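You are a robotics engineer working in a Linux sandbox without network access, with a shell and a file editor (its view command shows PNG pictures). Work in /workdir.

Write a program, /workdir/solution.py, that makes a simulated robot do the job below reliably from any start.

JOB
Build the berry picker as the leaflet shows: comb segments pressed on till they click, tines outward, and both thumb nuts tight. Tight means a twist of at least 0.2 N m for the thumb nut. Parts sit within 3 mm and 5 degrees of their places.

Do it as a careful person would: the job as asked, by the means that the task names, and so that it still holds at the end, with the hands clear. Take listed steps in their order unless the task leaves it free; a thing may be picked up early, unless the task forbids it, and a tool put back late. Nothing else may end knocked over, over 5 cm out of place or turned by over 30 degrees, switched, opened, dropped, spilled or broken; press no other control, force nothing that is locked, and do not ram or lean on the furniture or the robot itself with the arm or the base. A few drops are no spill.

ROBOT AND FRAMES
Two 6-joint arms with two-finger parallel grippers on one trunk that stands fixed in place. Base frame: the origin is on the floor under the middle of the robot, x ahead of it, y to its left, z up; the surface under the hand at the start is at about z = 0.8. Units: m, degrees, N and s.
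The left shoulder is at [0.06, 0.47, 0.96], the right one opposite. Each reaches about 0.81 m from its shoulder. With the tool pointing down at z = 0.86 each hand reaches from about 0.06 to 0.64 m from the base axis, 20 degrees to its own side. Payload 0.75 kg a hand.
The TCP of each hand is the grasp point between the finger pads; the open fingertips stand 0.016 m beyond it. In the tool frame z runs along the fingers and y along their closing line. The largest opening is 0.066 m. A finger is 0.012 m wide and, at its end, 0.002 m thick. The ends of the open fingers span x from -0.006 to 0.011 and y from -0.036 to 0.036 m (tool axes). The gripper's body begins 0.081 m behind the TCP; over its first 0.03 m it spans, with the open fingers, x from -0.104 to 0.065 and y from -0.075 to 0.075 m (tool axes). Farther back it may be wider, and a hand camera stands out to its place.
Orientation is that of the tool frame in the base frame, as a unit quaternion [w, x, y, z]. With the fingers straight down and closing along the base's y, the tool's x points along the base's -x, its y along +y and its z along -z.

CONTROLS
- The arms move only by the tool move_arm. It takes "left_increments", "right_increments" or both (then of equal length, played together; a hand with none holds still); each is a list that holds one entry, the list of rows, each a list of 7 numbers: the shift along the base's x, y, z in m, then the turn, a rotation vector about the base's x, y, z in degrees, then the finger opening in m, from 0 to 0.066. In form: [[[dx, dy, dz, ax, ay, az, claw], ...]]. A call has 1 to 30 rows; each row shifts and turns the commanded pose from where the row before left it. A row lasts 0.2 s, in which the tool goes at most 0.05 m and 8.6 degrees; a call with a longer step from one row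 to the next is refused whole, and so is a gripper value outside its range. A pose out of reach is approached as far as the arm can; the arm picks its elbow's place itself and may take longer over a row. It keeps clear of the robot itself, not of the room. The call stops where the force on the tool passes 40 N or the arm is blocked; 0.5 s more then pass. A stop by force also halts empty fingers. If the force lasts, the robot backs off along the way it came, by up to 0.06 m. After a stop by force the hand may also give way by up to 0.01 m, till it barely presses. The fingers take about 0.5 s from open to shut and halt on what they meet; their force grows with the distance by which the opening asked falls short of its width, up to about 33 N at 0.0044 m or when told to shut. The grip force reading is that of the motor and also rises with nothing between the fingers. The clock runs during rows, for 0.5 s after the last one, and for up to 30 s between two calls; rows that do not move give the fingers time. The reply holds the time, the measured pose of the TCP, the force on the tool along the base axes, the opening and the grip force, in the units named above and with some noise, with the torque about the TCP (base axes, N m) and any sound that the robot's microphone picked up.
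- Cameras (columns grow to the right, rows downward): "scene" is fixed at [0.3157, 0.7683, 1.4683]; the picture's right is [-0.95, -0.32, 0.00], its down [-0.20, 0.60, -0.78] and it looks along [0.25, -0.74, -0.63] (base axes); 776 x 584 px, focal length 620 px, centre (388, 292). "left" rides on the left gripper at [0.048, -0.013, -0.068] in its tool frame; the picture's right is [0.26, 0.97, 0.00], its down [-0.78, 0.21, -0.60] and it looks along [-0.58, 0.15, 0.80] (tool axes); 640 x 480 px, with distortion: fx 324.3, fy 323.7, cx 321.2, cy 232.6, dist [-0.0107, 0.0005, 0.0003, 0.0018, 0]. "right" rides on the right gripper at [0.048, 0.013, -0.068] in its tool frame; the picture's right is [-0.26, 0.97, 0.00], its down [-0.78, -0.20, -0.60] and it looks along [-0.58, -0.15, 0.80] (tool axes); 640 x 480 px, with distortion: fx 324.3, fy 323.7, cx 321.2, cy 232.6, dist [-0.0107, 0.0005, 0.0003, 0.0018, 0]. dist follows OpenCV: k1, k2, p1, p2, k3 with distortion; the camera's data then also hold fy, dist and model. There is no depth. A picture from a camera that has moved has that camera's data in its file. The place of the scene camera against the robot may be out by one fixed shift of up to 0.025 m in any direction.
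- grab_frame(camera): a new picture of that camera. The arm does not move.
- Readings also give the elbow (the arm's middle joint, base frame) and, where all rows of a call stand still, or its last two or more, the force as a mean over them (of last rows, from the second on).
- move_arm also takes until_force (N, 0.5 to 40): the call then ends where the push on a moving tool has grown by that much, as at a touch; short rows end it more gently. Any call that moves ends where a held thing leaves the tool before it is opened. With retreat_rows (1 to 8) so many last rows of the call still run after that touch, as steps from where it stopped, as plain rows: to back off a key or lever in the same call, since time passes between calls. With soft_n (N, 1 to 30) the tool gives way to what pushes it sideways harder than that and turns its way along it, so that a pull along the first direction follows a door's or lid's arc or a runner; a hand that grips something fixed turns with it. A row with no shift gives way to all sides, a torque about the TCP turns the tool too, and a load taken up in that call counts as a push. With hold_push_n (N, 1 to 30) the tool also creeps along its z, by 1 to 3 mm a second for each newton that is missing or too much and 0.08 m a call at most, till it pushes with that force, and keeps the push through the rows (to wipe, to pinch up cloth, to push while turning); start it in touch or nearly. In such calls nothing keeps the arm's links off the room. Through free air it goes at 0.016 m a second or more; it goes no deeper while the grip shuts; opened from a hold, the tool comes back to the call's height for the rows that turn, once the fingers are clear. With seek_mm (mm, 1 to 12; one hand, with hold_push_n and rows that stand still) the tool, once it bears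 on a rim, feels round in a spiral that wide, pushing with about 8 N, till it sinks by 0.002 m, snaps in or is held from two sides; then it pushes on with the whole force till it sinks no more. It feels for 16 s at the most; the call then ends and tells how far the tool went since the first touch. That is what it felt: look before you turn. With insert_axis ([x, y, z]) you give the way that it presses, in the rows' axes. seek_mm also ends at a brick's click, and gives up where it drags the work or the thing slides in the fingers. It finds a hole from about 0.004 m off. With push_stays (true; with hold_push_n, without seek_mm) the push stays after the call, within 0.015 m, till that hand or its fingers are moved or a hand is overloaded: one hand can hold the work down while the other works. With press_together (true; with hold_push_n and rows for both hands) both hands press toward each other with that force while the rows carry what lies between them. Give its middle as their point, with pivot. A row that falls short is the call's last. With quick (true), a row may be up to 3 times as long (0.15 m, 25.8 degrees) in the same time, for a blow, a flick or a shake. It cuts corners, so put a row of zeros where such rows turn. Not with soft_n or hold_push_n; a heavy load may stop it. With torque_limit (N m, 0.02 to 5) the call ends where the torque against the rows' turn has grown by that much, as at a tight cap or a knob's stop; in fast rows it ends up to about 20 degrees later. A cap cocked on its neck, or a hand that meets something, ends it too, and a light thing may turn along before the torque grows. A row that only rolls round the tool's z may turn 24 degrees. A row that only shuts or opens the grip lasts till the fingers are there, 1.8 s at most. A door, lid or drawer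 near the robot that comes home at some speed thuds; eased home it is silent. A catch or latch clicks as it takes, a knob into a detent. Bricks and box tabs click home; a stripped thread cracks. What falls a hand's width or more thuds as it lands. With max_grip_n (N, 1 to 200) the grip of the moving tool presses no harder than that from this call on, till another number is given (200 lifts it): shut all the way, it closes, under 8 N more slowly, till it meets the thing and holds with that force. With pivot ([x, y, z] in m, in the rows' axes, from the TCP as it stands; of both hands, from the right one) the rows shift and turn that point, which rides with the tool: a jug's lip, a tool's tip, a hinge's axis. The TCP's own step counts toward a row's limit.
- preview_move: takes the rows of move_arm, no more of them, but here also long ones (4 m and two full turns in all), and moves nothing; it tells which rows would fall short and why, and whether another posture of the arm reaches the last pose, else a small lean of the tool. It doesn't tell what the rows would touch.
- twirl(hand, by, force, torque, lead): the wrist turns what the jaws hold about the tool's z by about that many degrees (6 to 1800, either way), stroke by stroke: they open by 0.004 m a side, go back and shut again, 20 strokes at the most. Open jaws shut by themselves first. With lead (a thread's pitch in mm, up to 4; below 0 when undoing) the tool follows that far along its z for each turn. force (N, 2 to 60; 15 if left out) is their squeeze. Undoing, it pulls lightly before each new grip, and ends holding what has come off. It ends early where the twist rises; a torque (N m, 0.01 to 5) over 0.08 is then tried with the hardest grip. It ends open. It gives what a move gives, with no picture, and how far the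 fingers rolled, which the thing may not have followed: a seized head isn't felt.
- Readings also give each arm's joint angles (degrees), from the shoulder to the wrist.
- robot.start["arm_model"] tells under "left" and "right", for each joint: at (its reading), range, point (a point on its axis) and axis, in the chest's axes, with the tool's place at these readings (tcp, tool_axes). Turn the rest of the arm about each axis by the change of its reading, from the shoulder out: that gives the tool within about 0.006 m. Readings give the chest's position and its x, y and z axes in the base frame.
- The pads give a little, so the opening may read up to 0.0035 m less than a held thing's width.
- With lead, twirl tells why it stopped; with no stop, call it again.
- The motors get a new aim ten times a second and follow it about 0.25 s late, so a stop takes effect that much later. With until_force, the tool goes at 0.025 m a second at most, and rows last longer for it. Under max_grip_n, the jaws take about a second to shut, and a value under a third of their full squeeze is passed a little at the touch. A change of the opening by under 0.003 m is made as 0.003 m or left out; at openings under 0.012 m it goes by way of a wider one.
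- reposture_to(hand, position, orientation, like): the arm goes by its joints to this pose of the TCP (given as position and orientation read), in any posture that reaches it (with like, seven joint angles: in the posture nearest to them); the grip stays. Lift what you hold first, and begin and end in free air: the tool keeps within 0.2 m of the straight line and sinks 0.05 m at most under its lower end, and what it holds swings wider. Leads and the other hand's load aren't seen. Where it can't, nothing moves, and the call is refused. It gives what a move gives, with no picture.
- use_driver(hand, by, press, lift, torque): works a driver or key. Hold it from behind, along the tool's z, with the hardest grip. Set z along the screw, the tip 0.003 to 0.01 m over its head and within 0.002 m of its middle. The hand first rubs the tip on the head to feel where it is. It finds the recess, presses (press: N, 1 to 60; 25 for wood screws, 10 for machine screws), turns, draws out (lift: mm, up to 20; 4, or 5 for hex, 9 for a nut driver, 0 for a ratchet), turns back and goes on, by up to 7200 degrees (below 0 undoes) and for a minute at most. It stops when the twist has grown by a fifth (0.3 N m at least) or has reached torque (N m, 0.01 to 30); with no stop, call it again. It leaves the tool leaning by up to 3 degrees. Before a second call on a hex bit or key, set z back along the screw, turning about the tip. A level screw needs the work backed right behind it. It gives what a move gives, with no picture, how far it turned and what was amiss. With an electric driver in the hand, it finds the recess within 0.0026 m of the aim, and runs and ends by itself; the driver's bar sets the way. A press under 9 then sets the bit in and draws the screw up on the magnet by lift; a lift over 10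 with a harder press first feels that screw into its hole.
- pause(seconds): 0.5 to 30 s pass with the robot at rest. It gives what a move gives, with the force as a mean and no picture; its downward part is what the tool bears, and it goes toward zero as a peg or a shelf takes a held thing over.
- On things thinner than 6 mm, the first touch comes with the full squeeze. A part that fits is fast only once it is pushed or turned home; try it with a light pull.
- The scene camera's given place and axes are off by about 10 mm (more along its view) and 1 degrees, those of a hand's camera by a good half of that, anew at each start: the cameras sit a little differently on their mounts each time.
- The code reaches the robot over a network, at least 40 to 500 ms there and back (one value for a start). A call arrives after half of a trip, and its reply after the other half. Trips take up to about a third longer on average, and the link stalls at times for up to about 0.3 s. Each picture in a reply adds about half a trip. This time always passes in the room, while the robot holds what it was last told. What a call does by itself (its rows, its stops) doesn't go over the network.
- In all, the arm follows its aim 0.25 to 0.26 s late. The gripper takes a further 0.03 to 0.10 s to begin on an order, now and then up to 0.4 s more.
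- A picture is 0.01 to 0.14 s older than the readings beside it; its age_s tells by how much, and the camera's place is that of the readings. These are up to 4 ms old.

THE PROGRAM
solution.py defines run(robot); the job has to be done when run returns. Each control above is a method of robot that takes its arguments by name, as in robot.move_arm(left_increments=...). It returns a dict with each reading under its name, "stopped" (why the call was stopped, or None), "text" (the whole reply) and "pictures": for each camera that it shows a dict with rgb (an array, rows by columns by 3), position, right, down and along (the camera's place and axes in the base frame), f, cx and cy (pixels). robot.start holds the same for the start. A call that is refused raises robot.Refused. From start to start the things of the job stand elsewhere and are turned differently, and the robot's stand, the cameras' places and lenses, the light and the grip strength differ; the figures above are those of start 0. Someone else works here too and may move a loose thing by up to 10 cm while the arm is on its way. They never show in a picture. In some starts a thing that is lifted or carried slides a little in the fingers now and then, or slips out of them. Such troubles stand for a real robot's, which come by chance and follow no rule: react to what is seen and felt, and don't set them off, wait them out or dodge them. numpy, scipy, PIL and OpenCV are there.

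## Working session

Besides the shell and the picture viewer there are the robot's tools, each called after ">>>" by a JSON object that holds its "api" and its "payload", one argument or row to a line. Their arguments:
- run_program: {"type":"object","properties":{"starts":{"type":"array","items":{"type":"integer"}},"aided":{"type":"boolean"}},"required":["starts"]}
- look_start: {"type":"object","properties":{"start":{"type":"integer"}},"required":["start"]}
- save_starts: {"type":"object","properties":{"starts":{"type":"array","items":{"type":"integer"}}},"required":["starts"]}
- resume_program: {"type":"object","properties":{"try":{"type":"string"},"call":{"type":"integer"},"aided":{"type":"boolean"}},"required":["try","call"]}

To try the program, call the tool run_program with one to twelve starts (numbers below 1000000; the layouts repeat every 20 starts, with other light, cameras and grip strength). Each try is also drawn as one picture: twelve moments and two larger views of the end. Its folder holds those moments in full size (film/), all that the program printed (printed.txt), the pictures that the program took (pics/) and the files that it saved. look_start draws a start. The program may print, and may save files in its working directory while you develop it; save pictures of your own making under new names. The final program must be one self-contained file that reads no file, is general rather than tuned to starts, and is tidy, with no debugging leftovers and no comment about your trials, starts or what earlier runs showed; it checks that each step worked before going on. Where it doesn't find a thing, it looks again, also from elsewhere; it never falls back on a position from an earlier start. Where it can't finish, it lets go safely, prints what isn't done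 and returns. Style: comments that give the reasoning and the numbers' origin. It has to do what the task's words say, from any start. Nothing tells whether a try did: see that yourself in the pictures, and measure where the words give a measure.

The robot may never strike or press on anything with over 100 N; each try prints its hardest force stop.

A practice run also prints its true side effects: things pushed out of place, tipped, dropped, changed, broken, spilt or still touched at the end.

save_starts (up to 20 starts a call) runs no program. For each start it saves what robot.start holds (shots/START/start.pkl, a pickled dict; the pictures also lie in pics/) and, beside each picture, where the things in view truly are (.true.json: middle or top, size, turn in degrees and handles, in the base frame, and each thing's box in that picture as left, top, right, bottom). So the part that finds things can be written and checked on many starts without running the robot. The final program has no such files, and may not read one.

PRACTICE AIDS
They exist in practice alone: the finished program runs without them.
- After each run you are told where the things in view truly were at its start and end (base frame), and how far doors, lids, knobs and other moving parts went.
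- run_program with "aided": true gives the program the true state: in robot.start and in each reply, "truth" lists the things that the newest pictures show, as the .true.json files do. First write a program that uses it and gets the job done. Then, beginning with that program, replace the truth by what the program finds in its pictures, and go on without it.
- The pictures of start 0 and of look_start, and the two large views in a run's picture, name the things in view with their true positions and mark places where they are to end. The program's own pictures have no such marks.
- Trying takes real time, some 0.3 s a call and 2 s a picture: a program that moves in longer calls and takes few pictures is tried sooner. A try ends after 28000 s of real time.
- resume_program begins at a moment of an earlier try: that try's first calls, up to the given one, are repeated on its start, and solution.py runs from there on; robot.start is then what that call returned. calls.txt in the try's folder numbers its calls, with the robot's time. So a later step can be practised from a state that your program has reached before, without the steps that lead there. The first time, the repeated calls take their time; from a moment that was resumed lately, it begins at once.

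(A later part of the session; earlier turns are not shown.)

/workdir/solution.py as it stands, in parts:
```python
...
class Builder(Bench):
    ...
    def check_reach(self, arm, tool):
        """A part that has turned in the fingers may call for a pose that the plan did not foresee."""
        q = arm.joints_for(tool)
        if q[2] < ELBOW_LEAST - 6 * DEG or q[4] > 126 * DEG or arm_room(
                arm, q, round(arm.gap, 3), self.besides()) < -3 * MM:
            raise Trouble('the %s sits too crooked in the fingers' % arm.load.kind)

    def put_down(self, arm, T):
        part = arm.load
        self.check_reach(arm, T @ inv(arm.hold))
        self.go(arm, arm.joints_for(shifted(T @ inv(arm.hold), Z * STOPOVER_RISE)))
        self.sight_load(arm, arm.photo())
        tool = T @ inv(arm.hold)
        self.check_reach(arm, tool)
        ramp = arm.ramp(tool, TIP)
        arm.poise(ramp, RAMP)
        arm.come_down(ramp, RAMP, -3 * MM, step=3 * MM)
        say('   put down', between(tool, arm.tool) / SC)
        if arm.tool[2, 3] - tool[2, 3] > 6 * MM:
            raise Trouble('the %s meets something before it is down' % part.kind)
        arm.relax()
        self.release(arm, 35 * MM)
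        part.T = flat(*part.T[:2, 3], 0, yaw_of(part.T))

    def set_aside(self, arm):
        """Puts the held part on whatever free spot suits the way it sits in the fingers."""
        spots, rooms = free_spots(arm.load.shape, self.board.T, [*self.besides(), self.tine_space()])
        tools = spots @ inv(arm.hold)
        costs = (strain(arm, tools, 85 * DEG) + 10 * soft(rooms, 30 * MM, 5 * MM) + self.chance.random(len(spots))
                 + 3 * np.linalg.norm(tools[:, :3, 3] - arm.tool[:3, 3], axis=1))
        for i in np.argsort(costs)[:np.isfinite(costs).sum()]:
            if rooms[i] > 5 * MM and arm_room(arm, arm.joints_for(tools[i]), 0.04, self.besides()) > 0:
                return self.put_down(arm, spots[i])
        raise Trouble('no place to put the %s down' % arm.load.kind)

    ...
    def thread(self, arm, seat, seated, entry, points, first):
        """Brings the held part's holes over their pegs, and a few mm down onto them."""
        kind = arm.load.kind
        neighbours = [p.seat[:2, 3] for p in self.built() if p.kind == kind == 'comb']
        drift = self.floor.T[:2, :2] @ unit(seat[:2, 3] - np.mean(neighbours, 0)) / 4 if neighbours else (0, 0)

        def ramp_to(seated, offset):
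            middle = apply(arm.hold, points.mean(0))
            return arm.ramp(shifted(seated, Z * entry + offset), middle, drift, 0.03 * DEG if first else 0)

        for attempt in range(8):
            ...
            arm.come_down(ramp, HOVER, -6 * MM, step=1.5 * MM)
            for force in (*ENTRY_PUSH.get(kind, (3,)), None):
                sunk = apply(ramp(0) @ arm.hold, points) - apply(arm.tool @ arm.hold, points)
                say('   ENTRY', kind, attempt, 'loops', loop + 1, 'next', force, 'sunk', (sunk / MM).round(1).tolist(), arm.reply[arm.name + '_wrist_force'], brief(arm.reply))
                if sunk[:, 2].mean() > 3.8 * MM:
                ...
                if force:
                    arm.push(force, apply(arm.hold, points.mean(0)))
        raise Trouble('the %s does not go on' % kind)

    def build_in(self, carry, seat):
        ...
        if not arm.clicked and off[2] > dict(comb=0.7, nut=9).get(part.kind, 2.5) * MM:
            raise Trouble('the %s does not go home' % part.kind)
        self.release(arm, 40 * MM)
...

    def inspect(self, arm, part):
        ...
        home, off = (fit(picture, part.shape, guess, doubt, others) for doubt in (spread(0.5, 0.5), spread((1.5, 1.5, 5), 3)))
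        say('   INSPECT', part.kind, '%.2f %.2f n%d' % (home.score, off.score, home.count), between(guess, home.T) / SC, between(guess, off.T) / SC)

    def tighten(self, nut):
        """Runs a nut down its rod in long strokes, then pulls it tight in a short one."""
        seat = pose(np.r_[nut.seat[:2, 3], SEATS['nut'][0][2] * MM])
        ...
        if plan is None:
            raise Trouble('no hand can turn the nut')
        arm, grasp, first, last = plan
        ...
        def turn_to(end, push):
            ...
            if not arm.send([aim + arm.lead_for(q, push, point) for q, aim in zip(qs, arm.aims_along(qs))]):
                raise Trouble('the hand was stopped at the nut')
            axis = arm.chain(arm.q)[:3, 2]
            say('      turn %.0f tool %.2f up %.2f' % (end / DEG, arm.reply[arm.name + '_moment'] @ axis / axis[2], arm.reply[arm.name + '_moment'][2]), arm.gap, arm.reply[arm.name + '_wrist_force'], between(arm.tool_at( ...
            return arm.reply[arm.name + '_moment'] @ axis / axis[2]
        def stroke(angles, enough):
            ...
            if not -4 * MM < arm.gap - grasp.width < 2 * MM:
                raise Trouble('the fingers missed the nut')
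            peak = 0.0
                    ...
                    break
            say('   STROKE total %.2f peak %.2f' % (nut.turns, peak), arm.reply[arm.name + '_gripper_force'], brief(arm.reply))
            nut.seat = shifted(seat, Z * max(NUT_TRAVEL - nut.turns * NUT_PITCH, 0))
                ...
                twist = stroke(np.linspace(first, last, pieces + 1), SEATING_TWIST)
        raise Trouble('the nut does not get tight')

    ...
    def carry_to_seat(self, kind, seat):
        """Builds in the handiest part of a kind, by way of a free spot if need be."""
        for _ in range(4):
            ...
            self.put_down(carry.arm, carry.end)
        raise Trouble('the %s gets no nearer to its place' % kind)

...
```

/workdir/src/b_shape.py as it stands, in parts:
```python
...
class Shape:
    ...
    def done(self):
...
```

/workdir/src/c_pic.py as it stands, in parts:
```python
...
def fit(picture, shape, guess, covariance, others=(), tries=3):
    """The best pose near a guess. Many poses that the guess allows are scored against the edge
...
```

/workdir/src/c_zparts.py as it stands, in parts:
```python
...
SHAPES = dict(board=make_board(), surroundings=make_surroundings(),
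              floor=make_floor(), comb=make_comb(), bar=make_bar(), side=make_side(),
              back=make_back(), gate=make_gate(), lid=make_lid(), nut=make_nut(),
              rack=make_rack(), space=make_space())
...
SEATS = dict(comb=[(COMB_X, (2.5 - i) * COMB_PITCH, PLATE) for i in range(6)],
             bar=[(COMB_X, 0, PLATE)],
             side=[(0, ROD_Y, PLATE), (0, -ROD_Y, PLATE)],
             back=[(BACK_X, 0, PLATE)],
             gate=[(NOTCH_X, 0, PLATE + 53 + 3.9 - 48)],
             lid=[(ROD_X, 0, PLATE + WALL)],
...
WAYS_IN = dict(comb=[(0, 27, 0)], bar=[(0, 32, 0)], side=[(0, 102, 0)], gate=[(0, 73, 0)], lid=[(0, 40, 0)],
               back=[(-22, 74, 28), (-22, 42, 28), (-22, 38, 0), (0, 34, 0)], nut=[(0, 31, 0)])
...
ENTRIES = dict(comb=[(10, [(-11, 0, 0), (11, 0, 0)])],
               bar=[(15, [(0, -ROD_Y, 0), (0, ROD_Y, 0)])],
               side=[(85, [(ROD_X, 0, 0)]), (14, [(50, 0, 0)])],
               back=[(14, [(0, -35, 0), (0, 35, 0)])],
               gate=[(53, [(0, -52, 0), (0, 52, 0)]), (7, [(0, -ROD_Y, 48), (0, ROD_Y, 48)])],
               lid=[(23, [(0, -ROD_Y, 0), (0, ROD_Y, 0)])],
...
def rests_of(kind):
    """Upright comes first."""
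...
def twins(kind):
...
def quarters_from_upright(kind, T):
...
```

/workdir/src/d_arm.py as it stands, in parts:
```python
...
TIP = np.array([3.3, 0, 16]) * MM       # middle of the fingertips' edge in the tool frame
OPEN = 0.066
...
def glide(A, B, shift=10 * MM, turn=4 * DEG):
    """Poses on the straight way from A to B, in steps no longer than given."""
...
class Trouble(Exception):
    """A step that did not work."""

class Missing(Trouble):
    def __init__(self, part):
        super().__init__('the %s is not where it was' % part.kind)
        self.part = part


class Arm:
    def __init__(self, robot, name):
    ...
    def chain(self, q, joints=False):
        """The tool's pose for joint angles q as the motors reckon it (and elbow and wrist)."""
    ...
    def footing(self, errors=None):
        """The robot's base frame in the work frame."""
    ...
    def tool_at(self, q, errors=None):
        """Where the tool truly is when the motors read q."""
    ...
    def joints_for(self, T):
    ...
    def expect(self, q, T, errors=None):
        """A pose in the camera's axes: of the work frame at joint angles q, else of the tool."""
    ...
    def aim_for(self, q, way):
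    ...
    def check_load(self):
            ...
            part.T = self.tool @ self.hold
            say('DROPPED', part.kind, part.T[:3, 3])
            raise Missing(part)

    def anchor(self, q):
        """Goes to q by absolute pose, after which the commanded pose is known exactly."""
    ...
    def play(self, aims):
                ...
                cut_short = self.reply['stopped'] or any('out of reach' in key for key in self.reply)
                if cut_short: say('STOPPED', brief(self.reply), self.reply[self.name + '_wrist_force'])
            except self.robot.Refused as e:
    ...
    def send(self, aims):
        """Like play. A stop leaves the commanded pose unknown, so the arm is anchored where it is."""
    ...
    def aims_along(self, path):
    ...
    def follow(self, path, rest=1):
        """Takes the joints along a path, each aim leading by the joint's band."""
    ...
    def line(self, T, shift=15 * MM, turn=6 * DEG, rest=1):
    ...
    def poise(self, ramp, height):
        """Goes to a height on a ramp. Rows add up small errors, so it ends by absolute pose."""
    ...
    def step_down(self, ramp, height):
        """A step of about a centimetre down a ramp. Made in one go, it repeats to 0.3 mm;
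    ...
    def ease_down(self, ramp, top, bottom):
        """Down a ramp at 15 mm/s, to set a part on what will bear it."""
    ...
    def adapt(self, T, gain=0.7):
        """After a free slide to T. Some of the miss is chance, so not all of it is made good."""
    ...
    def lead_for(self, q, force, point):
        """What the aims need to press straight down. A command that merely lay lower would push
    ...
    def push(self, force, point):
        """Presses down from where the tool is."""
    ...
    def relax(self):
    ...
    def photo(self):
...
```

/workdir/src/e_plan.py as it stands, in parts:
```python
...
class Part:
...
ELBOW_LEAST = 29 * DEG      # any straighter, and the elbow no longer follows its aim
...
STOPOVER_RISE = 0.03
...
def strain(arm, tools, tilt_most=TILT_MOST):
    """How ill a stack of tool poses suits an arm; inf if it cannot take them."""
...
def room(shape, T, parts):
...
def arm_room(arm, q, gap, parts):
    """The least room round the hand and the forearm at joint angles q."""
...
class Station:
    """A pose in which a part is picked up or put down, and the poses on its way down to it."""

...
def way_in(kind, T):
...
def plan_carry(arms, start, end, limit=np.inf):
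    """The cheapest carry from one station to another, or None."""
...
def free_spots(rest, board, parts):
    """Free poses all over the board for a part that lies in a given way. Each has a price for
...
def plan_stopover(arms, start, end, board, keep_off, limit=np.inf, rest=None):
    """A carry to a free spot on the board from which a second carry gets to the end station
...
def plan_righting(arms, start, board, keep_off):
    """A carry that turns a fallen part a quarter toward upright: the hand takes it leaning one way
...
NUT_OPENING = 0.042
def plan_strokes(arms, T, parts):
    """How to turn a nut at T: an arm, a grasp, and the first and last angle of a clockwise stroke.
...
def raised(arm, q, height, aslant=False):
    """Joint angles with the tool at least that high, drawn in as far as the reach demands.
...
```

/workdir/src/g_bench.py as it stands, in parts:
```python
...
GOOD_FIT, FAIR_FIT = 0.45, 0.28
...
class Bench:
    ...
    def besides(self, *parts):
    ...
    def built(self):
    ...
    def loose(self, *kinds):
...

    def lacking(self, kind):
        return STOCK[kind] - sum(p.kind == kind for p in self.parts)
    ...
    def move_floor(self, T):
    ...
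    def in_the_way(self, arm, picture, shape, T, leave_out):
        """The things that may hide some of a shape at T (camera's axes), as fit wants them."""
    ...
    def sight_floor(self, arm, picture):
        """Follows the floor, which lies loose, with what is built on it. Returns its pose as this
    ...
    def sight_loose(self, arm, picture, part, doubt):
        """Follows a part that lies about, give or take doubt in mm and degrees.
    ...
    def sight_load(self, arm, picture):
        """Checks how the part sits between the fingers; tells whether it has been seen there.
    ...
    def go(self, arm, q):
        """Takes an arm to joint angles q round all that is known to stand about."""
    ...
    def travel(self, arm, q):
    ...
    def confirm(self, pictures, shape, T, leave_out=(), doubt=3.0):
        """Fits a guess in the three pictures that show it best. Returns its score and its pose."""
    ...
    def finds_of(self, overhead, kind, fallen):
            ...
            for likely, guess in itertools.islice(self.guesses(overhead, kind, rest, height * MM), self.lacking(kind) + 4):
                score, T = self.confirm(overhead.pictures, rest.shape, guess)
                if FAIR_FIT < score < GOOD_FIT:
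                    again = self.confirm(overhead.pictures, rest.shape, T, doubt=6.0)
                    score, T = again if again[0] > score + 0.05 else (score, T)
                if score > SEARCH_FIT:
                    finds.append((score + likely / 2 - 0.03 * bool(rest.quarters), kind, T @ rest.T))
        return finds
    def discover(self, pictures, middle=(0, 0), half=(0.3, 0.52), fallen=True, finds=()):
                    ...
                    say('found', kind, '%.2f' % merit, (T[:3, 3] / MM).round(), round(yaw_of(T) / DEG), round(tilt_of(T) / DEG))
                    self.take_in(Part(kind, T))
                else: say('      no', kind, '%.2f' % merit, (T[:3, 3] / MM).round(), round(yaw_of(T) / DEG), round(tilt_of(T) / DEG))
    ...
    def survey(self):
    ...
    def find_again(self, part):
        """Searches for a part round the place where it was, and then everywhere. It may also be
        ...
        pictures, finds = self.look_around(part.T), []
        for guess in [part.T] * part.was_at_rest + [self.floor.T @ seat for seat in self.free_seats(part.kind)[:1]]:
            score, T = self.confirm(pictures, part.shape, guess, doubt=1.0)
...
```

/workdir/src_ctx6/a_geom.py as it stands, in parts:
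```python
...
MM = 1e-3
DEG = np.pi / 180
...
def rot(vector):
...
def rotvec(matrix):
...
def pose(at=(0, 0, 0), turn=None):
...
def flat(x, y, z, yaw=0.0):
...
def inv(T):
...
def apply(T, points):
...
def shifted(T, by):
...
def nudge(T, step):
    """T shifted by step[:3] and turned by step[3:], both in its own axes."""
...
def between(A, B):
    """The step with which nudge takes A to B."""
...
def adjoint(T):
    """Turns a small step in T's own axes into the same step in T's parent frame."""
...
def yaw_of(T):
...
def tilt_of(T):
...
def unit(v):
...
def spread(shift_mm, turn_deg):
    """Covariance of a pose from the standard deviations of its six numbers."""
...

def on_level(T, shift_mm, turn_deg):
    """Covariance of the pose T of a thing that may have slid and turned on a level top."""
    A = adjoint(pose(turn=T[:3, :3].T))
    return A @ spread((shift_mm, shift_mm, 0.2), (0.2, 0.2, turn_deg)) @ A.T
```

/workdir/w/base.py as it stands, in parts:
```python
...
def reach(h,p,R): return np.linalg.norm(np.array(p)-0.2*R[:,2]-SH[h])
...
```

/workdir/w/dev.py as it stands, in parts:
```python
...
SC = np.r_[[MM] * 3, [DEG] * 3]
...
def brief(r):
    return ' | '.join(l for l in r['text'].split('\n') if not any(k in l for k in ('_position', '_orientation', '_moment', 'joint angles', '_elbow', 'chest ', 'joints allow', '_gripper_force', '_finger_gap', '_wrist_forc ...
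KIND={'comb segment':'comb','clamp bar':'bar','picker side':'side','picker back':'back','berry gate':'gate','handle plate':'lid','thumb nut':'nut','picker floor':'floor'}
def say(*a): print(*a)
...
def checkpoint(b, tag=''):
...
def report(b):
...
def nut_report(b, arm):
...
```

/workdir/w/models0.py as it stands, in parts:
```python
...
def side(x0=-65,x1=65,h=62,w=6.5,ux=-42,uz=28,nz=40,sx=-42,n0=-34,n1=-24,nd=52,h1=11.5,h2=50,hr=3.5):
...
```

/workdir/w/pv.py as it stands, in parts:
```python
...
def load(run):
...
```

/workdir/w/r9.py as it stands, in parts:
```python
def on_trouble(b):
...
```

```bash
cd /workdir && cat > w/ed.py <<'EOF'
def sub(path, old, new, n=1):
    s=open(path).read()
    assert s.count(old)>=1, (path, old)
    open(path,'w').write(s.replace(old,new) if n==0 else s.replace(old,new,n))
def span(path, a, b, new):
    s=open(path).read(); i=s.index(a); j=s.index(b,i) if b else len(s)
    open(path,'w').write(s[:i]+new+s[j:])
A,B,C,CZ,D,E,F,G,H=['/workdir/src/%s.py'%n for n in 'a_geom b_shape c_pic c_zparts d_arm e_plan f_find g_bench h_act'.split()]
EOF
cd w && python - <<'EOF'
from ed import *
span(A,'\n\ndef on_level(',None,'''
def lying_doubt(T, shift_mm, turn_deg):
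    """Covariance of the pose T of a thing that may have slid and turned on a level top.
    Unless it stands upright, its height and its tilt are in doubt as well."""
    height, tilt = (0.2, 0.2) if tilt_of(T) < 1.5 * DEG else (min(shift_mm, 1.0), min(turn_deg, 2.0))
    A = adjoint(pose(turn=T[:3, :3].T))
    return A @ spread((shift_mm, shift_mm, height), (tilt, tilt, turn_deg)) @ A.T

''')
sub(G,"[part.T] * part.was_at_rest + [self.floor.T","[part.T] + [self.floor.T")
sub(G,"""                score, T = self.confirm(overhead.pictures, rest.shape, guess)
                if FAIR_FIT < score < GOOD_FIT:
                    again = self.confirm(overhead.pictures, rest.shape, T, doubt=6.0)
""","""                score, T = self.confirm(overhead.pictures, SHAPES[kind], guess @ rest.T)
                if FAIR_FIT < score < GOOD_FIT:
                    again = self.confirm(overhead.pictures, SHAPES[kind], T, doubt=6.0)
""")
sub(G,"kind, T @ rest.T))","kind, T))")
sub(G,"""    def lacking(self, kind):""","""    def free_seats(self, kind):
        return [pose(np.array(seat) * MM) for seat in SEATS[kind][sum(p.kind == kind for p in self.built()):]]

    def lacking(self, kind):""")
sub(D,"""class Missing(Trouble):
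    def __init__(self, part):
        super().__init__('the %s is not where it was' % part.kind)
        self.part = part
""","""class Missing(Trouble):
    \"\"\"Marks a part as lost, so that it is searched for before the next attempt.\"\"\"

    def __init__(self, part, what='is not where it was'):
        super().__init__('the %s %s' % (part.kind, what))
        part.lost = True
""")
sub(D,"""            say('DROPPED', part.kind, part.T[:3, 3])
            raise Missing(part)""","""            raise Missing(part, 'has slipped out of the fingers')""")
EOF
cd .. && cat > src/h_act.py <<'EOF'


# ---------------------------------------------------------------------------
# Handling: picking, putting down, building in and tightening.
# ---------------------------------------------------------------------------
RAMP, HOVER = 17 * MM, 5 * MM       # above an entry: where the slide down begins, and its last halt
# A nut slides onto its rod till it is 6 mm above the plate; the thread is M6.
NUT_TRAVEL, NUT_PITCH = 6 * MM, 1 * MM
NUT_LIFT = 1.5 * MM                 # keeps the leaning fingertips off the plate
NUT_PUSH = 3                        # N, so that the thread catches and the floor stays put
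# N m: a twist that stands out from the joints' friction, the 0.2 asked for with a margin for
# that friction, and about the most that the pads pass on before they slip.
SEATING_TWIST, TIGHT_TWIST, FULL_TWIST = 0.14, 0.26, 0.32


class Handler(Bench):
    def squeeze(self, arm, opening):
        arm.grip = min(round(opening, 3), OPEN)
        arm.send([arm.aim] * 2)

    def has_hold(self, arm, grasp):
        """The pads give, so the opening reads up to 3.5 mm less than the part's width."""
        return -4 * MM < arm.gap - grasp.width < 2 * MM

    def take_hold(self, part, carry):
        """Looks at a part from two heights, comes down on it and shuts the fingers."""
        arm, grasp = carry.arm, carry.grasp
        tool = carry.start @ grasp.T
        in_part = inv(part.T) @ tool
        arm.grip = OPEN
        self.go(arm, raised(arm, arm.joints_for(tool), tool[2, 3] + 55 * MM))
        self.sight_loose(arm, arm.photo(), part, 4.0)
        arm.grip = grasp.opening
        arm.line(arm.ramp(part.T @ in_part, TIP)(20 * MM), shift=10 * MM, rest=2)
        tool = self.sight_loose(arm, arm.photo(), part, 1.5) @ in_part
        ramp = arm.ramp(tool, TIP)
        arm.poise(ramp, 20 * MM)
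        arm.step_down(ramp, 8 * MM)
        say('   hover', between(ramp(8 * MM), arm.tool) / SC)
        arm.adapt(ramp(8 * MM))
        arm.step_down(ramp, 0)
        say('   at part', between(ramp(0), arm.tool) / SC)
        if arm.tool[2, 3] - tool[2, 3] > 4 * MM:
            raise Missing(part, 'is not met by the fingers as it should be')
        self.squeeze(arm, 0.0)
        say('   gap', arm.gap, grasp.width)
        if not self.has_hold(arm, grasp):
            self.squeeze(arm, max(grasp.opening, arm.gap + 8 * MM))
            raise Missing(part, 'is not between the fingers')
        # The pads have drawn the part into their middle and turned it square to them.
        pads = pose(apply(inv(grasp.T), grasp.point))
        slid = between(pads, inv(arm.tool) @ tool @ pads) * (1, 0, 1, 0, 1, 0)
        arm.load = part
        arm.hold = arm.taken = nudge(pads, slid) @ inv(grasp.T @ pads)

    def lift(self, arm, rise):
        """Straight up; a held part that is on the picker comes clear of all its pegs."""
        if arm.load and room(arm.load.shape, arm.tool @ arm.hold, [self.floor, *self.built()]) < 10 * MM:
            clear = (SEATS[arm.load.kind][0][2] + WAYS_IN[arm.load.kind][0][1]) * MM
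            rise = max(rise, clear - apply(arm.tool @ arm.hold, arm.load.shape.hull)[:, 2].min())
        if rise > 0:
            arm.line(shifted(arm.tool, Z * rise), shift=6 * MM, rest=2)

    def pick(self, part, carry):
        say('carry', part.kind, carry.arm.name, round(carry.cost, 1), 'lean', carry.grasp.lean, carry.start[:3, 3], carry.end[:3, 3])
        self.take_hold(part, carry)
        self.lift(carry.arm, STOPOVER_RISE)
        self.sight_load(carry.arm, carry.arm.photo())

    def release(self, arm):
        part, arm.load = arm.load, None
        part.T = arm.tool @ arm.hold
        self.squeeze(arm, arm.gap + 11 * MM)
        arm.line(shifted(arm.tool, Z * 40 * MM), shift=8 * MM)

    def drag(self, arm, way):
        """Slides what the held part sits in over the board, bearing on it lightly.
        Returns the shift and turn that the hand has made."""
        before = arm.tool
        arm.line(shifted(before, way - Z * 3 * MM), shift=6 * MM, rest=2)
        arm.relax()
        say('   DRAG', way / MM, (arm.tool[:3, 3] - before[:3, 3]) / MM)
        return flat(*arm.tool[:2, 3], 0, yaw_of(arm.tool @ inv(before))) @ flat(*-before[:2, 3], 0)

    def check_reach(self, arm, tool):
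        """A part that has turned in the fingers may call for a pose that the plan did not foresee."""
        q = arm.joints_for(tool)
        too_near = arm_room(arm, q, round(arm.gap, 3), self.besides()) < -3 * MM
        if too_near or q[2] < ELBOW_LEAST - 6 * DEG or q[4] > 126 * DEG:
            raise Trouble('the %s sits too crooked in the fingers' % arm.load.kind)

    def put_down(self, arm, T, anyhow=False):
        """Sets the held part down at T. With anyhow it lets go also where it is borne too early."""
        part = arm.load
        self.check_reach(arm, T @ inv(arm.hold))
        self.go(arm, arm.joints_for(shifted(T @ inv(arm.hold), Z * STOPOVER_RISE)))
        self.sight_load(arm, arm.photo())
        tool = T @ inv(arm.hold)
        self.check_reach(arm, tool)
        ramp = arm.ramp(tool, TIP)
        arm.poise(ramp, RAMP)
        arm.ease_down(ramp, RAMP, -3 * MM)
        say('   put down', between(tool, arm.tool) / SC)
        early = arm.tool[2, 3] - tool[2, 3] > 6 * MM
        if early and not anyhow:
            raise Trouble('the %s meets something before it is down' % part.kind)
        arm.relax()
        self.release(arm)
        part.T = pose(np.r_[part.T[:2, 3], T[2, 3]], rot(Z * yaw_of(part.T @ inv(T))) @ T[:3, :3])
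        part.lost = early

    def set_aside(self, arm):
        """Puts the held part on whatever free spot suits the way it sits in the fingers."""
        for rest in rests_of(arm.load.kind):
            spots, prices = free_spots(rest, self.board.T, self.besides() + self.spaces())
            spots = (spots[:, None] @ twins(arm.load.kind)[:None if rest.quarters else 1]).reshape(-1, 4, 4)
            tools = spots @ inv(arm.hold)
            costs = (strain(arm, tools, 85 * DEG) + 5 * np.repeat(prices, len(spots) // max(len(prices), 1))
                     + 3 * np.linalg.norm(tools[:, :3, 3] - arm.tool[:3, 3], axis=1) + self.chance.random(len(spots)))
            for i in np.argsort(costs)[:min(np.isfinite(costs).sum(), 500)]:
                if arm_room(arm, arm.joints_for(tools[i]), round(arm.gap + 12 * MM, 3), self.besides()) > 0:
                    return self.put_down(arm, spots[i], anyhow=True)
        raise Trouble('there is no place to put the %s down' % arm.load.kind)

    def gauge(self, arm, seat):
        """Looks at the held part and the floor in one picture, so that the arm's errors drop out.
        Returns the tool's pose that brings the part to its seat."""
        picture = arm.photo()
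        if not self.sight_load(arm, picture):
            raise Trouble('the %s is not to be seen in the fingers' % arm.load.kind)
        tool = self.sight_floor(arm, picture) @ seat @ inv(arm.hold)
        self.check_reach(arm, tool)
        return tool

    def thread(self, arm, seat, seated, entry, points, first):
        """Brings the held part's holes over their pegs, and a few mm down onto them.
        seated is the tool's pose for the seat; its latest figure is returned."""
        kind = arm.load.kind
        # Combs stand 1 mm apart, so each comes down aslant from its free side.
        neighbours = [p.seat[:2, 3] for p in self.built() if p.kind == kind == 'comb']
        drift = self.floor.T[:2, :2] @ unit(seat[:2, 3] - np.mean(neighbours, 0)) / 4 if neighbours else (0, 0)

        def ramp():
            middle = apply(arm.hold, points.mean(0))
            return arm.ramp(shifted(seated, Z * entry + offset), middle, drift, 0.03 * DEG if first else 0)

        def miss(height):
            return apply(arm.tool @ arm.hold, points) - apply(ramp()(height) @ arm.hold, points)

        for attempt in range(8):
            # After two misses the aim spirals outward; the pegs' tips guide a hole from 1.5 mm off.
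            offset = rot(Z * 2.4 * attempt) @ X * 0.6 * MM * np.sqrt(max(attempt - 1, 0))
            for loop in range(4):
                arm.poise(ramp(), RAMP)
                arm.step_down(ramp(), HOVER)
                arm.adapt(ramp()(HOVER))
                say('   hover', miss(HOVER).mean(0) / MM, rotvec(arm.tool @ inv(ramp()(HOVER))) / DEG)
                seated = self.gauge(arm, seat)
                off = miss(HOVER)
                say('   miss', (off / MM).round(1).tolist())
                if np.linalg.norm(off[:, :2], axis=1).max() < 1.3 * MM and off[:, 2].min() > -2.5 * MM:
                    break
            arm.step_down(ramp(), 0)
            arm.ease_down(ramp(), 0, -6 * MM)
            for force in (6, 9) if kind == 'comb' else (3,):     # a comb's holes are a close fit
                if miss(0)[:, 2].mean() > -3.8 * MM:
                    arm.push(force, apply(arm.hold, points.mean(0)))
            say('   ENTRY', kind, attempt, 'loops', loop + 1, 'sunk', (-miss(0) / MM).round(1).tolist(), arm.reply[arm.name + '_wrist_force'], brief(arm.reply))
            if arm.clicked:
                return seated
            if miss(0)[:, 2].mean() < -3.8 * MM:
                # The hand also sinks when the part turns in the fingers, which only a picture tells.
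                seated = self.gauge(arm, seat)
                say('   CHECK', (-miss(0) / MM).round(1).tolist())
                if miss(0)[:, 2].max() < -1.8 * MM:
                    return seated
        raise Trouble('the %s does not go on' % kind)

    def build_in(self, arm, seat, point):
        """Brings the held part to its seat and presses it home, at a point of the part."""
        kind, place = arm.load.kind, pose(seat[:3, 3])
        twin, arm.clicked = inv(place) @ seat, False
        self.check_reach(arm, self.floor.T @ seat @ inv(arm.hold))
        self.go(arm, arm.joints_for(way_in(kind, self.floor.T @ place)[0] @ twin @ inv(arm.hold)))
        seated = self.gauge(arm, seat)
        if len(WAYS_IN[kind]) > 1:
            way = np.array(way_in(kind, seated @ arm.hold @ inv(twin))) @ twin @ inv(arm.hold)
            arm.anchor(arm.aim_for(arm.joints_for(way[0]), np.zeros(6)))
            for T in way:
                arm.line(T, shift=6 * MM, turn=4 * DEG, rest=2)
                say('   way in', between(T, arm.tool) / SC, arm.reply[arm.name + '_wrist_force'])
        for i, (entry, points) in enumerate(ENTRIES[kind]):
            seated = self.thread(arm, seat, seated, entry * MM, np.array(points) * MM, i == 0)
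        above = arm.tool[2, 3] - seated[2, 3]
        if kind not in ('comb', 'nut'):
            arm.ease_down(arm.ramp(shifted(seated, Z * above), TIP), 0, -above - 4 * MM)
        say('   seat', (arm.tool[:3, 3] - seated[:3, 3]) / MM, arm.reply[arm.name + '_wrist_force'], brief(arm.reply))
        # A push fit takes up to 25 N; the other parts only have to be down.
        for force in range(12, 33, 4) if kind == 'comb' else (5,):
            if not arm.clicked:
                arm.push(force, apply(arm.hold, point))
                say('   push', force, (arm.tool[:3, 3] - seated[:3, 3]) / MM, arm.reply[arm.name + '_wrist_force'], brief(arm.reply))
        arm.relax()
        if not (kind == 'comb' and arm.clicked):
            off = between(self.gauge(arm, seat) @ arm.hold, arm.tool @ arm.hold)
            say('   SEATED', kind, off / SC, arm.clicked)
            if off[2] > dict(comb=0.7 * MM, nut=NUT_TRAVEL + 3 * MM).get(kind, 3 * MM):
                raise Trouble('the %s does not go home' % kind)

    def inspect(self, arm, part, seat):
        """Checks that a part which the hand has let go of sits within 3 mm and 5 degrees of its seat."""
        part.seat, part.T = seat, self.floor.T @ seat
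        picture = arm.photo()
        floor = self.sight_floor(arm, picture)
        guess = arm.expect(picture.q, floor @ seat)
        others = self.in_the_way(arm, picture, part.shape, guess, [part])
        home, off = (fit(picture, part.shape, guess, doubt, others)
                     for doubt in (spread(0.7, 0.7), spread((1.5, 1.5, 5), 3)))
        way = between(guess, off.T)
        say('   INSPECT', part.kind, '%.2f %.2f n%d' % (home.score, off.score, home.count), between(guess, home.T) / SC, way / SC)
        far = np.linalg.norm(apply(off.T - guess, part.shape.middle)) > 3 * MM or np.linalg.norm(way[3:]) > 5 * DEG
        if max(home.score, off.score) < FAIR_FIT or (far and off.score > home.score + 0.2):
            part.seat, part.T = None, nudge(part.T, way)
            raise Missing(part, 'does not sit in its place')

    def tighten(self, nut):
        """Runs a nut down its rod in long strokes, then pulls it tight in a short one."""
        seat = pose(np.r_[nut.seat[:2, 3], SEATS['nut'][0][2] * MM])
        plan = plan_strokes(self.arms, self.floor.T @ shifted(seat, Z * NUT_LIFT), self.besides(nut))
        if plan is None:
            raise Trouble('no hand can turn the nut')
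        arm, grasp, first, last = plan
        say('strokes', arm.name, grasp.lean, first / DEG, last / DEG)
        point, floor, began = apply(inv(grasp.T), grasp.point), self.floor.T, self.floor.T
        short = (first + last) / 2 + np.linspace(17.5, -17.5, 8) * DEG
        angle = short[0]

        def path(end, rise=0.0):
            """Joint angles for a swing from the present angle. The hand follows the nut only half
            of its way down, so that it ends well clear of the plate."""
            nonlocal angle
            height = NUT_LIFT + (nut.seat[2, 3] - seat[2, 3]) / 2 + rise
            angles, angle = np.linspace(angle, end, int(abs(end - angle) / (7.5 * DEG)) + 2)[1:], end
            return arm.joints_for(np.array([floor @ seat @ flat(0, 0, height, a) @ grasp.T for a in angles]))

        def turn_to(end, push):
            """Returns the twist about the rod. It is taken from the moment about the tool's own
            axis, as the last joint has the least friction."""
            qs = path(end)
            if not arm.send([aim + arm.lead_for(q, push, point) for q, aim in zip(qs, arm.aims_along(qs))]):
                raise Trouble('the hand was stopped at the nut')
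            axis = arm.chain(arm.q)[:3, 2]
            say('      turn %.0f tool %.2f up %.2f' % (end / DEG, arm.reply[arm.name + '_moment'] @ axis / axis[2], arm.reply[arm.name + '_moment'][2]), arm.gap, arm.reply[arm.name + '_wrist_force'], between(arm.tool_at(qs[-1]), arm.tool) / SC)
            return arm.reply[arm.name + '_moment'] @ axis / axis[2]

        def stroke(angles, enough):
            """Grips, turns through the angles till the twist is enough, and lets go. Returns the twist."""
            nonlocal floor
            arm.follow(path(angles[0], 1 * MM), rest=0)
            arm.anchor(arm.aims_along(path(angle))[0])
            floor = self.sight_floor(arm, arm.photo())
            nut_report(self, arm)
            if abs(between(began, floor)[5]) > 8 * DEG:
                raise Missing(self.floor, 'has turned with the nut')
            arm.grip = 0.0
            arm.follow(path(angle), rest=0)
            if not self.has_hold(arm, grasp):
                raise Trouble('the fingers missed the nut')
            peak = 0.0
            for end in angles[1:]:
                nut.turns += (angle - end) / (2 * np.pi)
                peak = max(peak, turn_to(end, NUT_PUSH) - idle)
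                if peak > enough:
                    break
            say('   STROKE total %.2f peak %.2f' % (nut.turns, peak), arm.reply[arm.name + '_gripper_force'], brief(arm.reply))
            nut.seat = shifted(seat, Z * max(NUT_TRAVEL - nut.turns * NUT_PITCH, 0))
            arm.relax()
            self.squeeze(arm, NUT_OPENING)
            return peak

        arm.grip = NUT_OPENING
        self.go(arm, path(angle, 35 * MM)[0])
        floor = self.sight_floor(arm, arm.photo())
        arm.line(arm.tool_at(path(angle, 4 * MM)[0]), shift=8 * MM, rest=0)
        arm.anchor(arm.aims_along(path(angle))[0])
        idle = np.mean([turn_to(end, 0) for end in short[1:7]][1:])     # what the open hand reads
        twist, pulls = 0.0, 0
        while nut.turns < 9 and pulls < 5:
            if twist > SEATING_TWIST:
                twist = stroke(short, FULL_TWIST)
                pulls += twist > SEATING_TWIST
                if twist > TIGHT_TWIST:
                    nut.twist = twist
                    nut_report(self, arm)
                    return self.lift(arm, 40 * MM)
            else:
                # For the last two turns the twist is read every 20 degrees.
                pieces = 1 if nut.turns < 4 else round((first - last) / (20 * DEG))
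                twist = stroke(np.linspace(first, last, pieces + 1), SEATING_TWIST)
        raise Trouble('the nut does not get tight')
EOF
cat > src/i_job.py <<'EOF'


# ---------------------------------------------------------------------------
# The job: the leaflet's steps, each tried till it has worked.
# ---------------------------------------------------------------------------
# Where the floor suits both arms best (base frame), and from how far off that makes no odds.
HANDY, NEAR_ENOUGH = np.array([0.385, -0.035, 0.8]), 0.055
ATTEMPTS = 9
STOPOVER_COST = 2.5


class Builder(Handler):
    def handy_place(self):
        """Where the floor is to be slid, if it lies at the edge of the arms' reach."""
        way = apply(self.arms[0].footing(), HANDY) * (1, 1, 0)
        return pose(unit(way) * np.clip(np.linalg.norm(way) - NEAR_ENOUGH, 0, 0.1))

    def spaces(self):
        """The room that the picker takes up: where it is, and on the way that it has yet to slide."""
        way = glide(self.floor.T, self.handy_place(), 40 * MM, np.pi) if self.free_seats('bar') else []
        return [Part('space', T) for T in (self.floor.T, *way)]

    def intruders(self):
        return [p for p in self.loose() if room(p.shape, p.T, self.spaces()) < 4 * MM]

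    def station(self, part):
        return Station(part.kind, part.T, self.besides(part))

    def shift(self, part, carry):
        self.pick(part, carry)
        self.put_down(carry.arm, carry.end)

    def tidy(self, kind, seat):
        """Rights what has fallen over, and moves away what lies where the picker needs room.
        Parts of the kind that comes next may stay there, unless they are in the way to its seat."""
        way = [self.floor.T @ seat, *way_in(kind, self.floor.T @ seat)]
        for _ in range(12):
            blocking = [p for p in self.loose() if min(room(SHAPES[kind], T, [p]) for T in way) < 4 * MM]
            may_stay = [p for p in self.loose(kind) if p not in blocking or [p] == blocking]
            plans = itertools.chain(
                ((p, plan_righting(self.arms, self.station(p), self.board.T, self.spaces()))
                 for p in self.loose() if quarters_from_upright(p.kind, p.T)),
                ((p, plan_stopover(self.arms, self.station(p), None, self.board.T, self.spaces())[1])
                 for p in blocking + self.intruders() if p not in may_stay))
            plan = next((plan for plan in plans if plan[1]), None)
            if plan is None:
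                return
            say('TIDY')
            self.shift(*plan)

    def plan_step(self, kind, seat):
        """The handiest part for a seat, its next carry, and whether that ends at the seat."""
        parts = [p for p in self.loose(kind) if not quarters_from_upright(kind, p.T)]
        best, plan = np.inf, None
        for group in ([p for p in parts if p in self.intruders()], parts):
            for part in group:
                start = self.station(part)
                end = Station(kind, self.floor.T @ seat, start.parts, way_in(kind, self.floor.T @ seat))
                carry = plan_carry(self.arms, start, end, best)
                if carry:
                    best, plan = carry.cost, (part, carry, True)
                if best > STOPOVER_COST and not (kind == 'gate' and carry):     # the gate hardly stands by itself
                    cost, carry = plan_stopover(self.arms, start, end, self.board.T, self.spaces(), best - STOPOVER_COST)
                    if carry:
                        best, plan = cost + STOPOVER_COST, (part, carry, False)
            if plan:
                break
        return plan

    def draw_rack_nearer(self):
        """The back may stand out of reach; then its rack is drawn in by the gate, which stands in
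        front of it. Just once and by 35 mm, as nothing may end 5 cm out of place."""
        gates = [p for p in self.loose('gate') if room(p.shape, p.T, [q for q in self.parts if q.kind == 'rack']) < 0]
        carry = gates and not self.rack_drawn and plan_carry(self.arms, self.station(gates[0]), self.station(gates[0]))
        if not carry:
            return False
        arm = carry.arm
        self.take_hold(gates[0], carry)
        self.rack_drawn = True
        inward = unit((apply(arm.footing(), arm.shoulder) - gates[0].T[:3, 3]) * (1, 1, 0))
        moved = self.drag(arm, inward * 35 * MM)
        for part in self.besides():
            if part.kind in ('rack', 'back') and np.linalg.norm(part.T[:3, 3] - gates[0].T[:3, 3]) < 0.08:
                part.T = moved @ part.T
        self.release(arm)
        return True

    def seat_part(self, part, carry):
        """Builds the held part in. While the hand has the floor by it, that is slid nearer."""
        arm, seat = carry.arm, self.seat_for
        self.build_in(arm, seat, carry.grasp.point)
        way = self.handy_place()[:3, 3] - self.floor.T[:3, 3]
        if part.kind in ('comb', 'bar') and np.linalg.norm(way) > 20 * MM and not self.intruders():
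            self.move_floor(self.drag(arm, way) @ self.floor.T)
        self.release(arm)
        if part.kind == 'comb' and arm.clicked:
            part.seat, part.T = seat, self.floor.T @ seat
        else:
            self.inspect(arm, part, shifted(seat, Z * NUT_TRAVEL * (part.kind == 'nut')))

    def fill_seat(self, kind, seat):
        """Builds in the handiest part of a kind, by way of a free spot if need be."""
        for _ in range(5):
            if any(arm.load for arm in self.arms):
                return self.seat_part(self.carry.arm.load, self.carry)
            if not self.loose(kind):
                self.survey()
            self.tidy(kind, seat)
            plan = self.plan_step(kind, seat)
            if plan is None:
                if kind == 'back' and self.loose(kind) and self.draw_rack_nearer():
                    continue
                raise Trouble('no %s can be brought to its place' % kind)
            part, carry, direct = plan
            if not direct:
                self.shift(part, carry)
                continue
            self.carry, self.seat_for = carry, inv(self.floor.T) @ carry.end
            if kind == 'lid':
                # The plate will hide the picker from the hand's camera, so the empty hand looks first.
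                carry.arm.grip = OPEN
                self.go(carry.arm, carry.arm.joints_for(way_in(kind, carry.end)[0] @ carry.grasp.T))
                self.sight_floor(carry.arm, carry.arm.photo())
            self.pick(part, carry)
        raise Trouble('the %s gets no nearer to its place' % kind)

    def withdraw(self, keep=None):
        """Takes the hands straight up from the work, and empties them of all but one kind of part."""
        for arm in self.arms:
            if not arm.load and arm.grip < 0.01:
                self.squeeze(arm, arm.gap + 12 * MM)
            self.lift(arm, min(0.04, 0.15 - arm.tool[2, 3]))
            if arm.load and arm.load.kind != keep:
                self.set_aside(arm)

    def recover(self, attempt):
        """Clears up after a mishap and finds what is lost; every third time it takes stock anew.
        The gate stays in the hand as long as there is hope, for it would hardly stand."""
        self.withdraw(keep='gate' if attempt < 6 and self.carry and self.carry.arm.load else None)
        for part in [p for p in self.parts if p.lost]:
            self.find_again(part)
        if attempt % 3 == 0:
            self.parts = [p for p in self.parts if p not in self.loose()]
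            self.survey()

    def persist(self, done, step, *arguments):
        """Tries a step till it is done, each time in other postures if there are any."""
        for arm in self.arms:
            arm.shunned = []
        for attempt in range(ATTEMPTS):
            try:
                if attempt:
                    self.recover(attempt)
                if not done():
                    step(*arguments)
                return
            except Trouble as trouble:
                print('Trying again:', trouble)
                for arm in self.arms:
                    arm.shunned.append(arm.q)
                on_trouble(self)
        raise Trouble('a step has gone wrong %d times' % ATTEMPTS)

    def build(self):
        for kind in SEATS:
            for seat in self.free_seats(kind):
                count = len(self.built())
                self.persist(lambda: len(self.built()) > count, self.fill_seat, kind, seat)
                report(self); checkpoint(self, kind)
        for nut in self.built():
            if nut.kind == 'nut':
                self.persist(lambda: nut.twist, self.tighten, nut)
                report(self); checkpoint(self, 'tight')

    def hands_clear(self):
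        self.withdraw()
        for arm in self.arms:
            self.travel(arm, arm.park)
EOF
grep -n "carry nut\|strokes\|STROKE\|CHECKPOINT" runs/028_start40/log.txt | tail -50 | cut -c1-150
```

```text
599:carry nut left direct 0.9 lean -15 [-0.16 -0.09  0.  ] [0.01 0.06 0.08]
632:CHECKPOINT 497 nut 08:51:24 cpu 109 t 872.8 837.2
633:strokes left -15 -255.0 -375.0
647:   STROKE total 0.33 peak 0.04 23.8 time_s: 891.7
652:   STROKE total 0.67 peak 0.07 23.9 time_s: 904.1
658:   STROKE total 1.00 peak 0.04 23.9 time_s: 916.7
663:   STROKE total 1.33 peak 0.04 23.8 time_s: 929.1
668:   STROKE total 1.67 peak 0.02 23.6 time_s: 941.5
673:   STROKE total 2.00 peak 0.00 23.8 time_s: 953.5
678:   STROKE total 2.33 peak 0.03 24.0 time_s: 965.7
683:   STROKE total 2.67 peak 0.01 23.8 time_s: 977.6
688:   STROKE total 3.00 peak 0.00 24.0 time_s: 990.0
693:   STROKE total 3.33 peak 0.03 24.2 time_s: 1002.6
698:   STROKE total 3.67 peak 0.03 24.0 time_s: 1014.5
703:   STROKE total 4.00 peak 0.00 23.5 time_s: 1027.4
708:   STROKE total 4.33 peak 0.00 24.5 time_s: 1039.8
718:   STROKE total 4.67 peak 0.08 23.8 time_s: 1055.7
728:   STROKE total 5.00 peak 0.04 24.1 time_s: 1071.4
738:   STROKE total 5.33 peak 0.12 23.7 time_s: 1087.1
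748:   STROKE total 5.67 peak 0.07 23.6 time_s: 1102.2
758:   STROKE total 6.00 peak 0.12 24.7 time_s: 1117.9
763:   STROKE total 6.06 peak 0.36 24.7 time_s: 1127.2
770:   STROKE total 6.08 peak 0.44 23.8 time_s: 1135.4
777:CHECKPOINT 675 tight 09:10:02 cpu 117 t 1139.8 837.2
778:carry nut right direct 0.9 lean 15 [ 0.05 -0.1  -0.  ] [ 0.02 -0.05  0.08]
815:CHECKPOINT 703 nut 09:12:00 cpu 123 t 1144.9 1192.3
816:strokes right -20 -180.0 -285.0
831:   STROKE total 0.29 peak 0.00 23.9 time_s: 1216.7
837:   STROKE total 0.58 peak 0.00 24.2 time_s: 1229.8
843:   STROKE total 0.87 peak 0.01 23.9 time_s: 1243.0
849:   STROKE total 1.17 peak 0.00 24.7 time_s: 1256.3
855:   STROKE total 1.46 peak 0.00 24.1 time_s: 1269.5
861:   STROKE total 1.75 peak 0.00 23.9 time_s: 1282.8
867:   STROKE total 2.04 peak 0.00 23.8 time_s: 1296.0
873:   STROKE total 2.33 peak 0.00 24.1 time_s: 1309.5
879:   STROKE total 2.62 peak 0.03 23.9 time_s: 1322.7
885:   STROKE total 2.92 peak 0.00 23.6 time_s: 1336.0
891:   STROKE total 3.21 peak 0.00 24.4 time_s: 1349.1
897:   STROKE total 3.50 peak 0.00 23.2 time_s: 1362.4
903:   STROKE total 3.79 peak 0.00 23.6 time_s: 1375.6
909:   STROKE total 4.08 peak 0.01 24.0 time_s: 1388.9
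919:   STROKE total 4.38 peak 0.07 24.0 time_s: 1404.8
929:   STROKE total 4.67 peak 0.00 23.8 time_s: 1420.5
939:   STROKE total 4.96 peak 0.00 23.4 time_s: 1436.1
949:   STROKE total 5.25 peak 0.04 24.1 time_s: 1451.7
959:   STROKE total 5.54 peak 0.00 23.9 time_s: 1466.9
969:   STROKE total 5.83 peak 0.01 23.6 time_s: 1482.8
977:   STROKE total 6.01 peak 0.21 24.8 time_s: 1495.8
984:   STROKE total 6.04 peak 0.35 23.6 time_s: 1504.9
991:CHECKPOINT 896 tight 09:32:01 cpu 167 t 1144.9 1509.3
```

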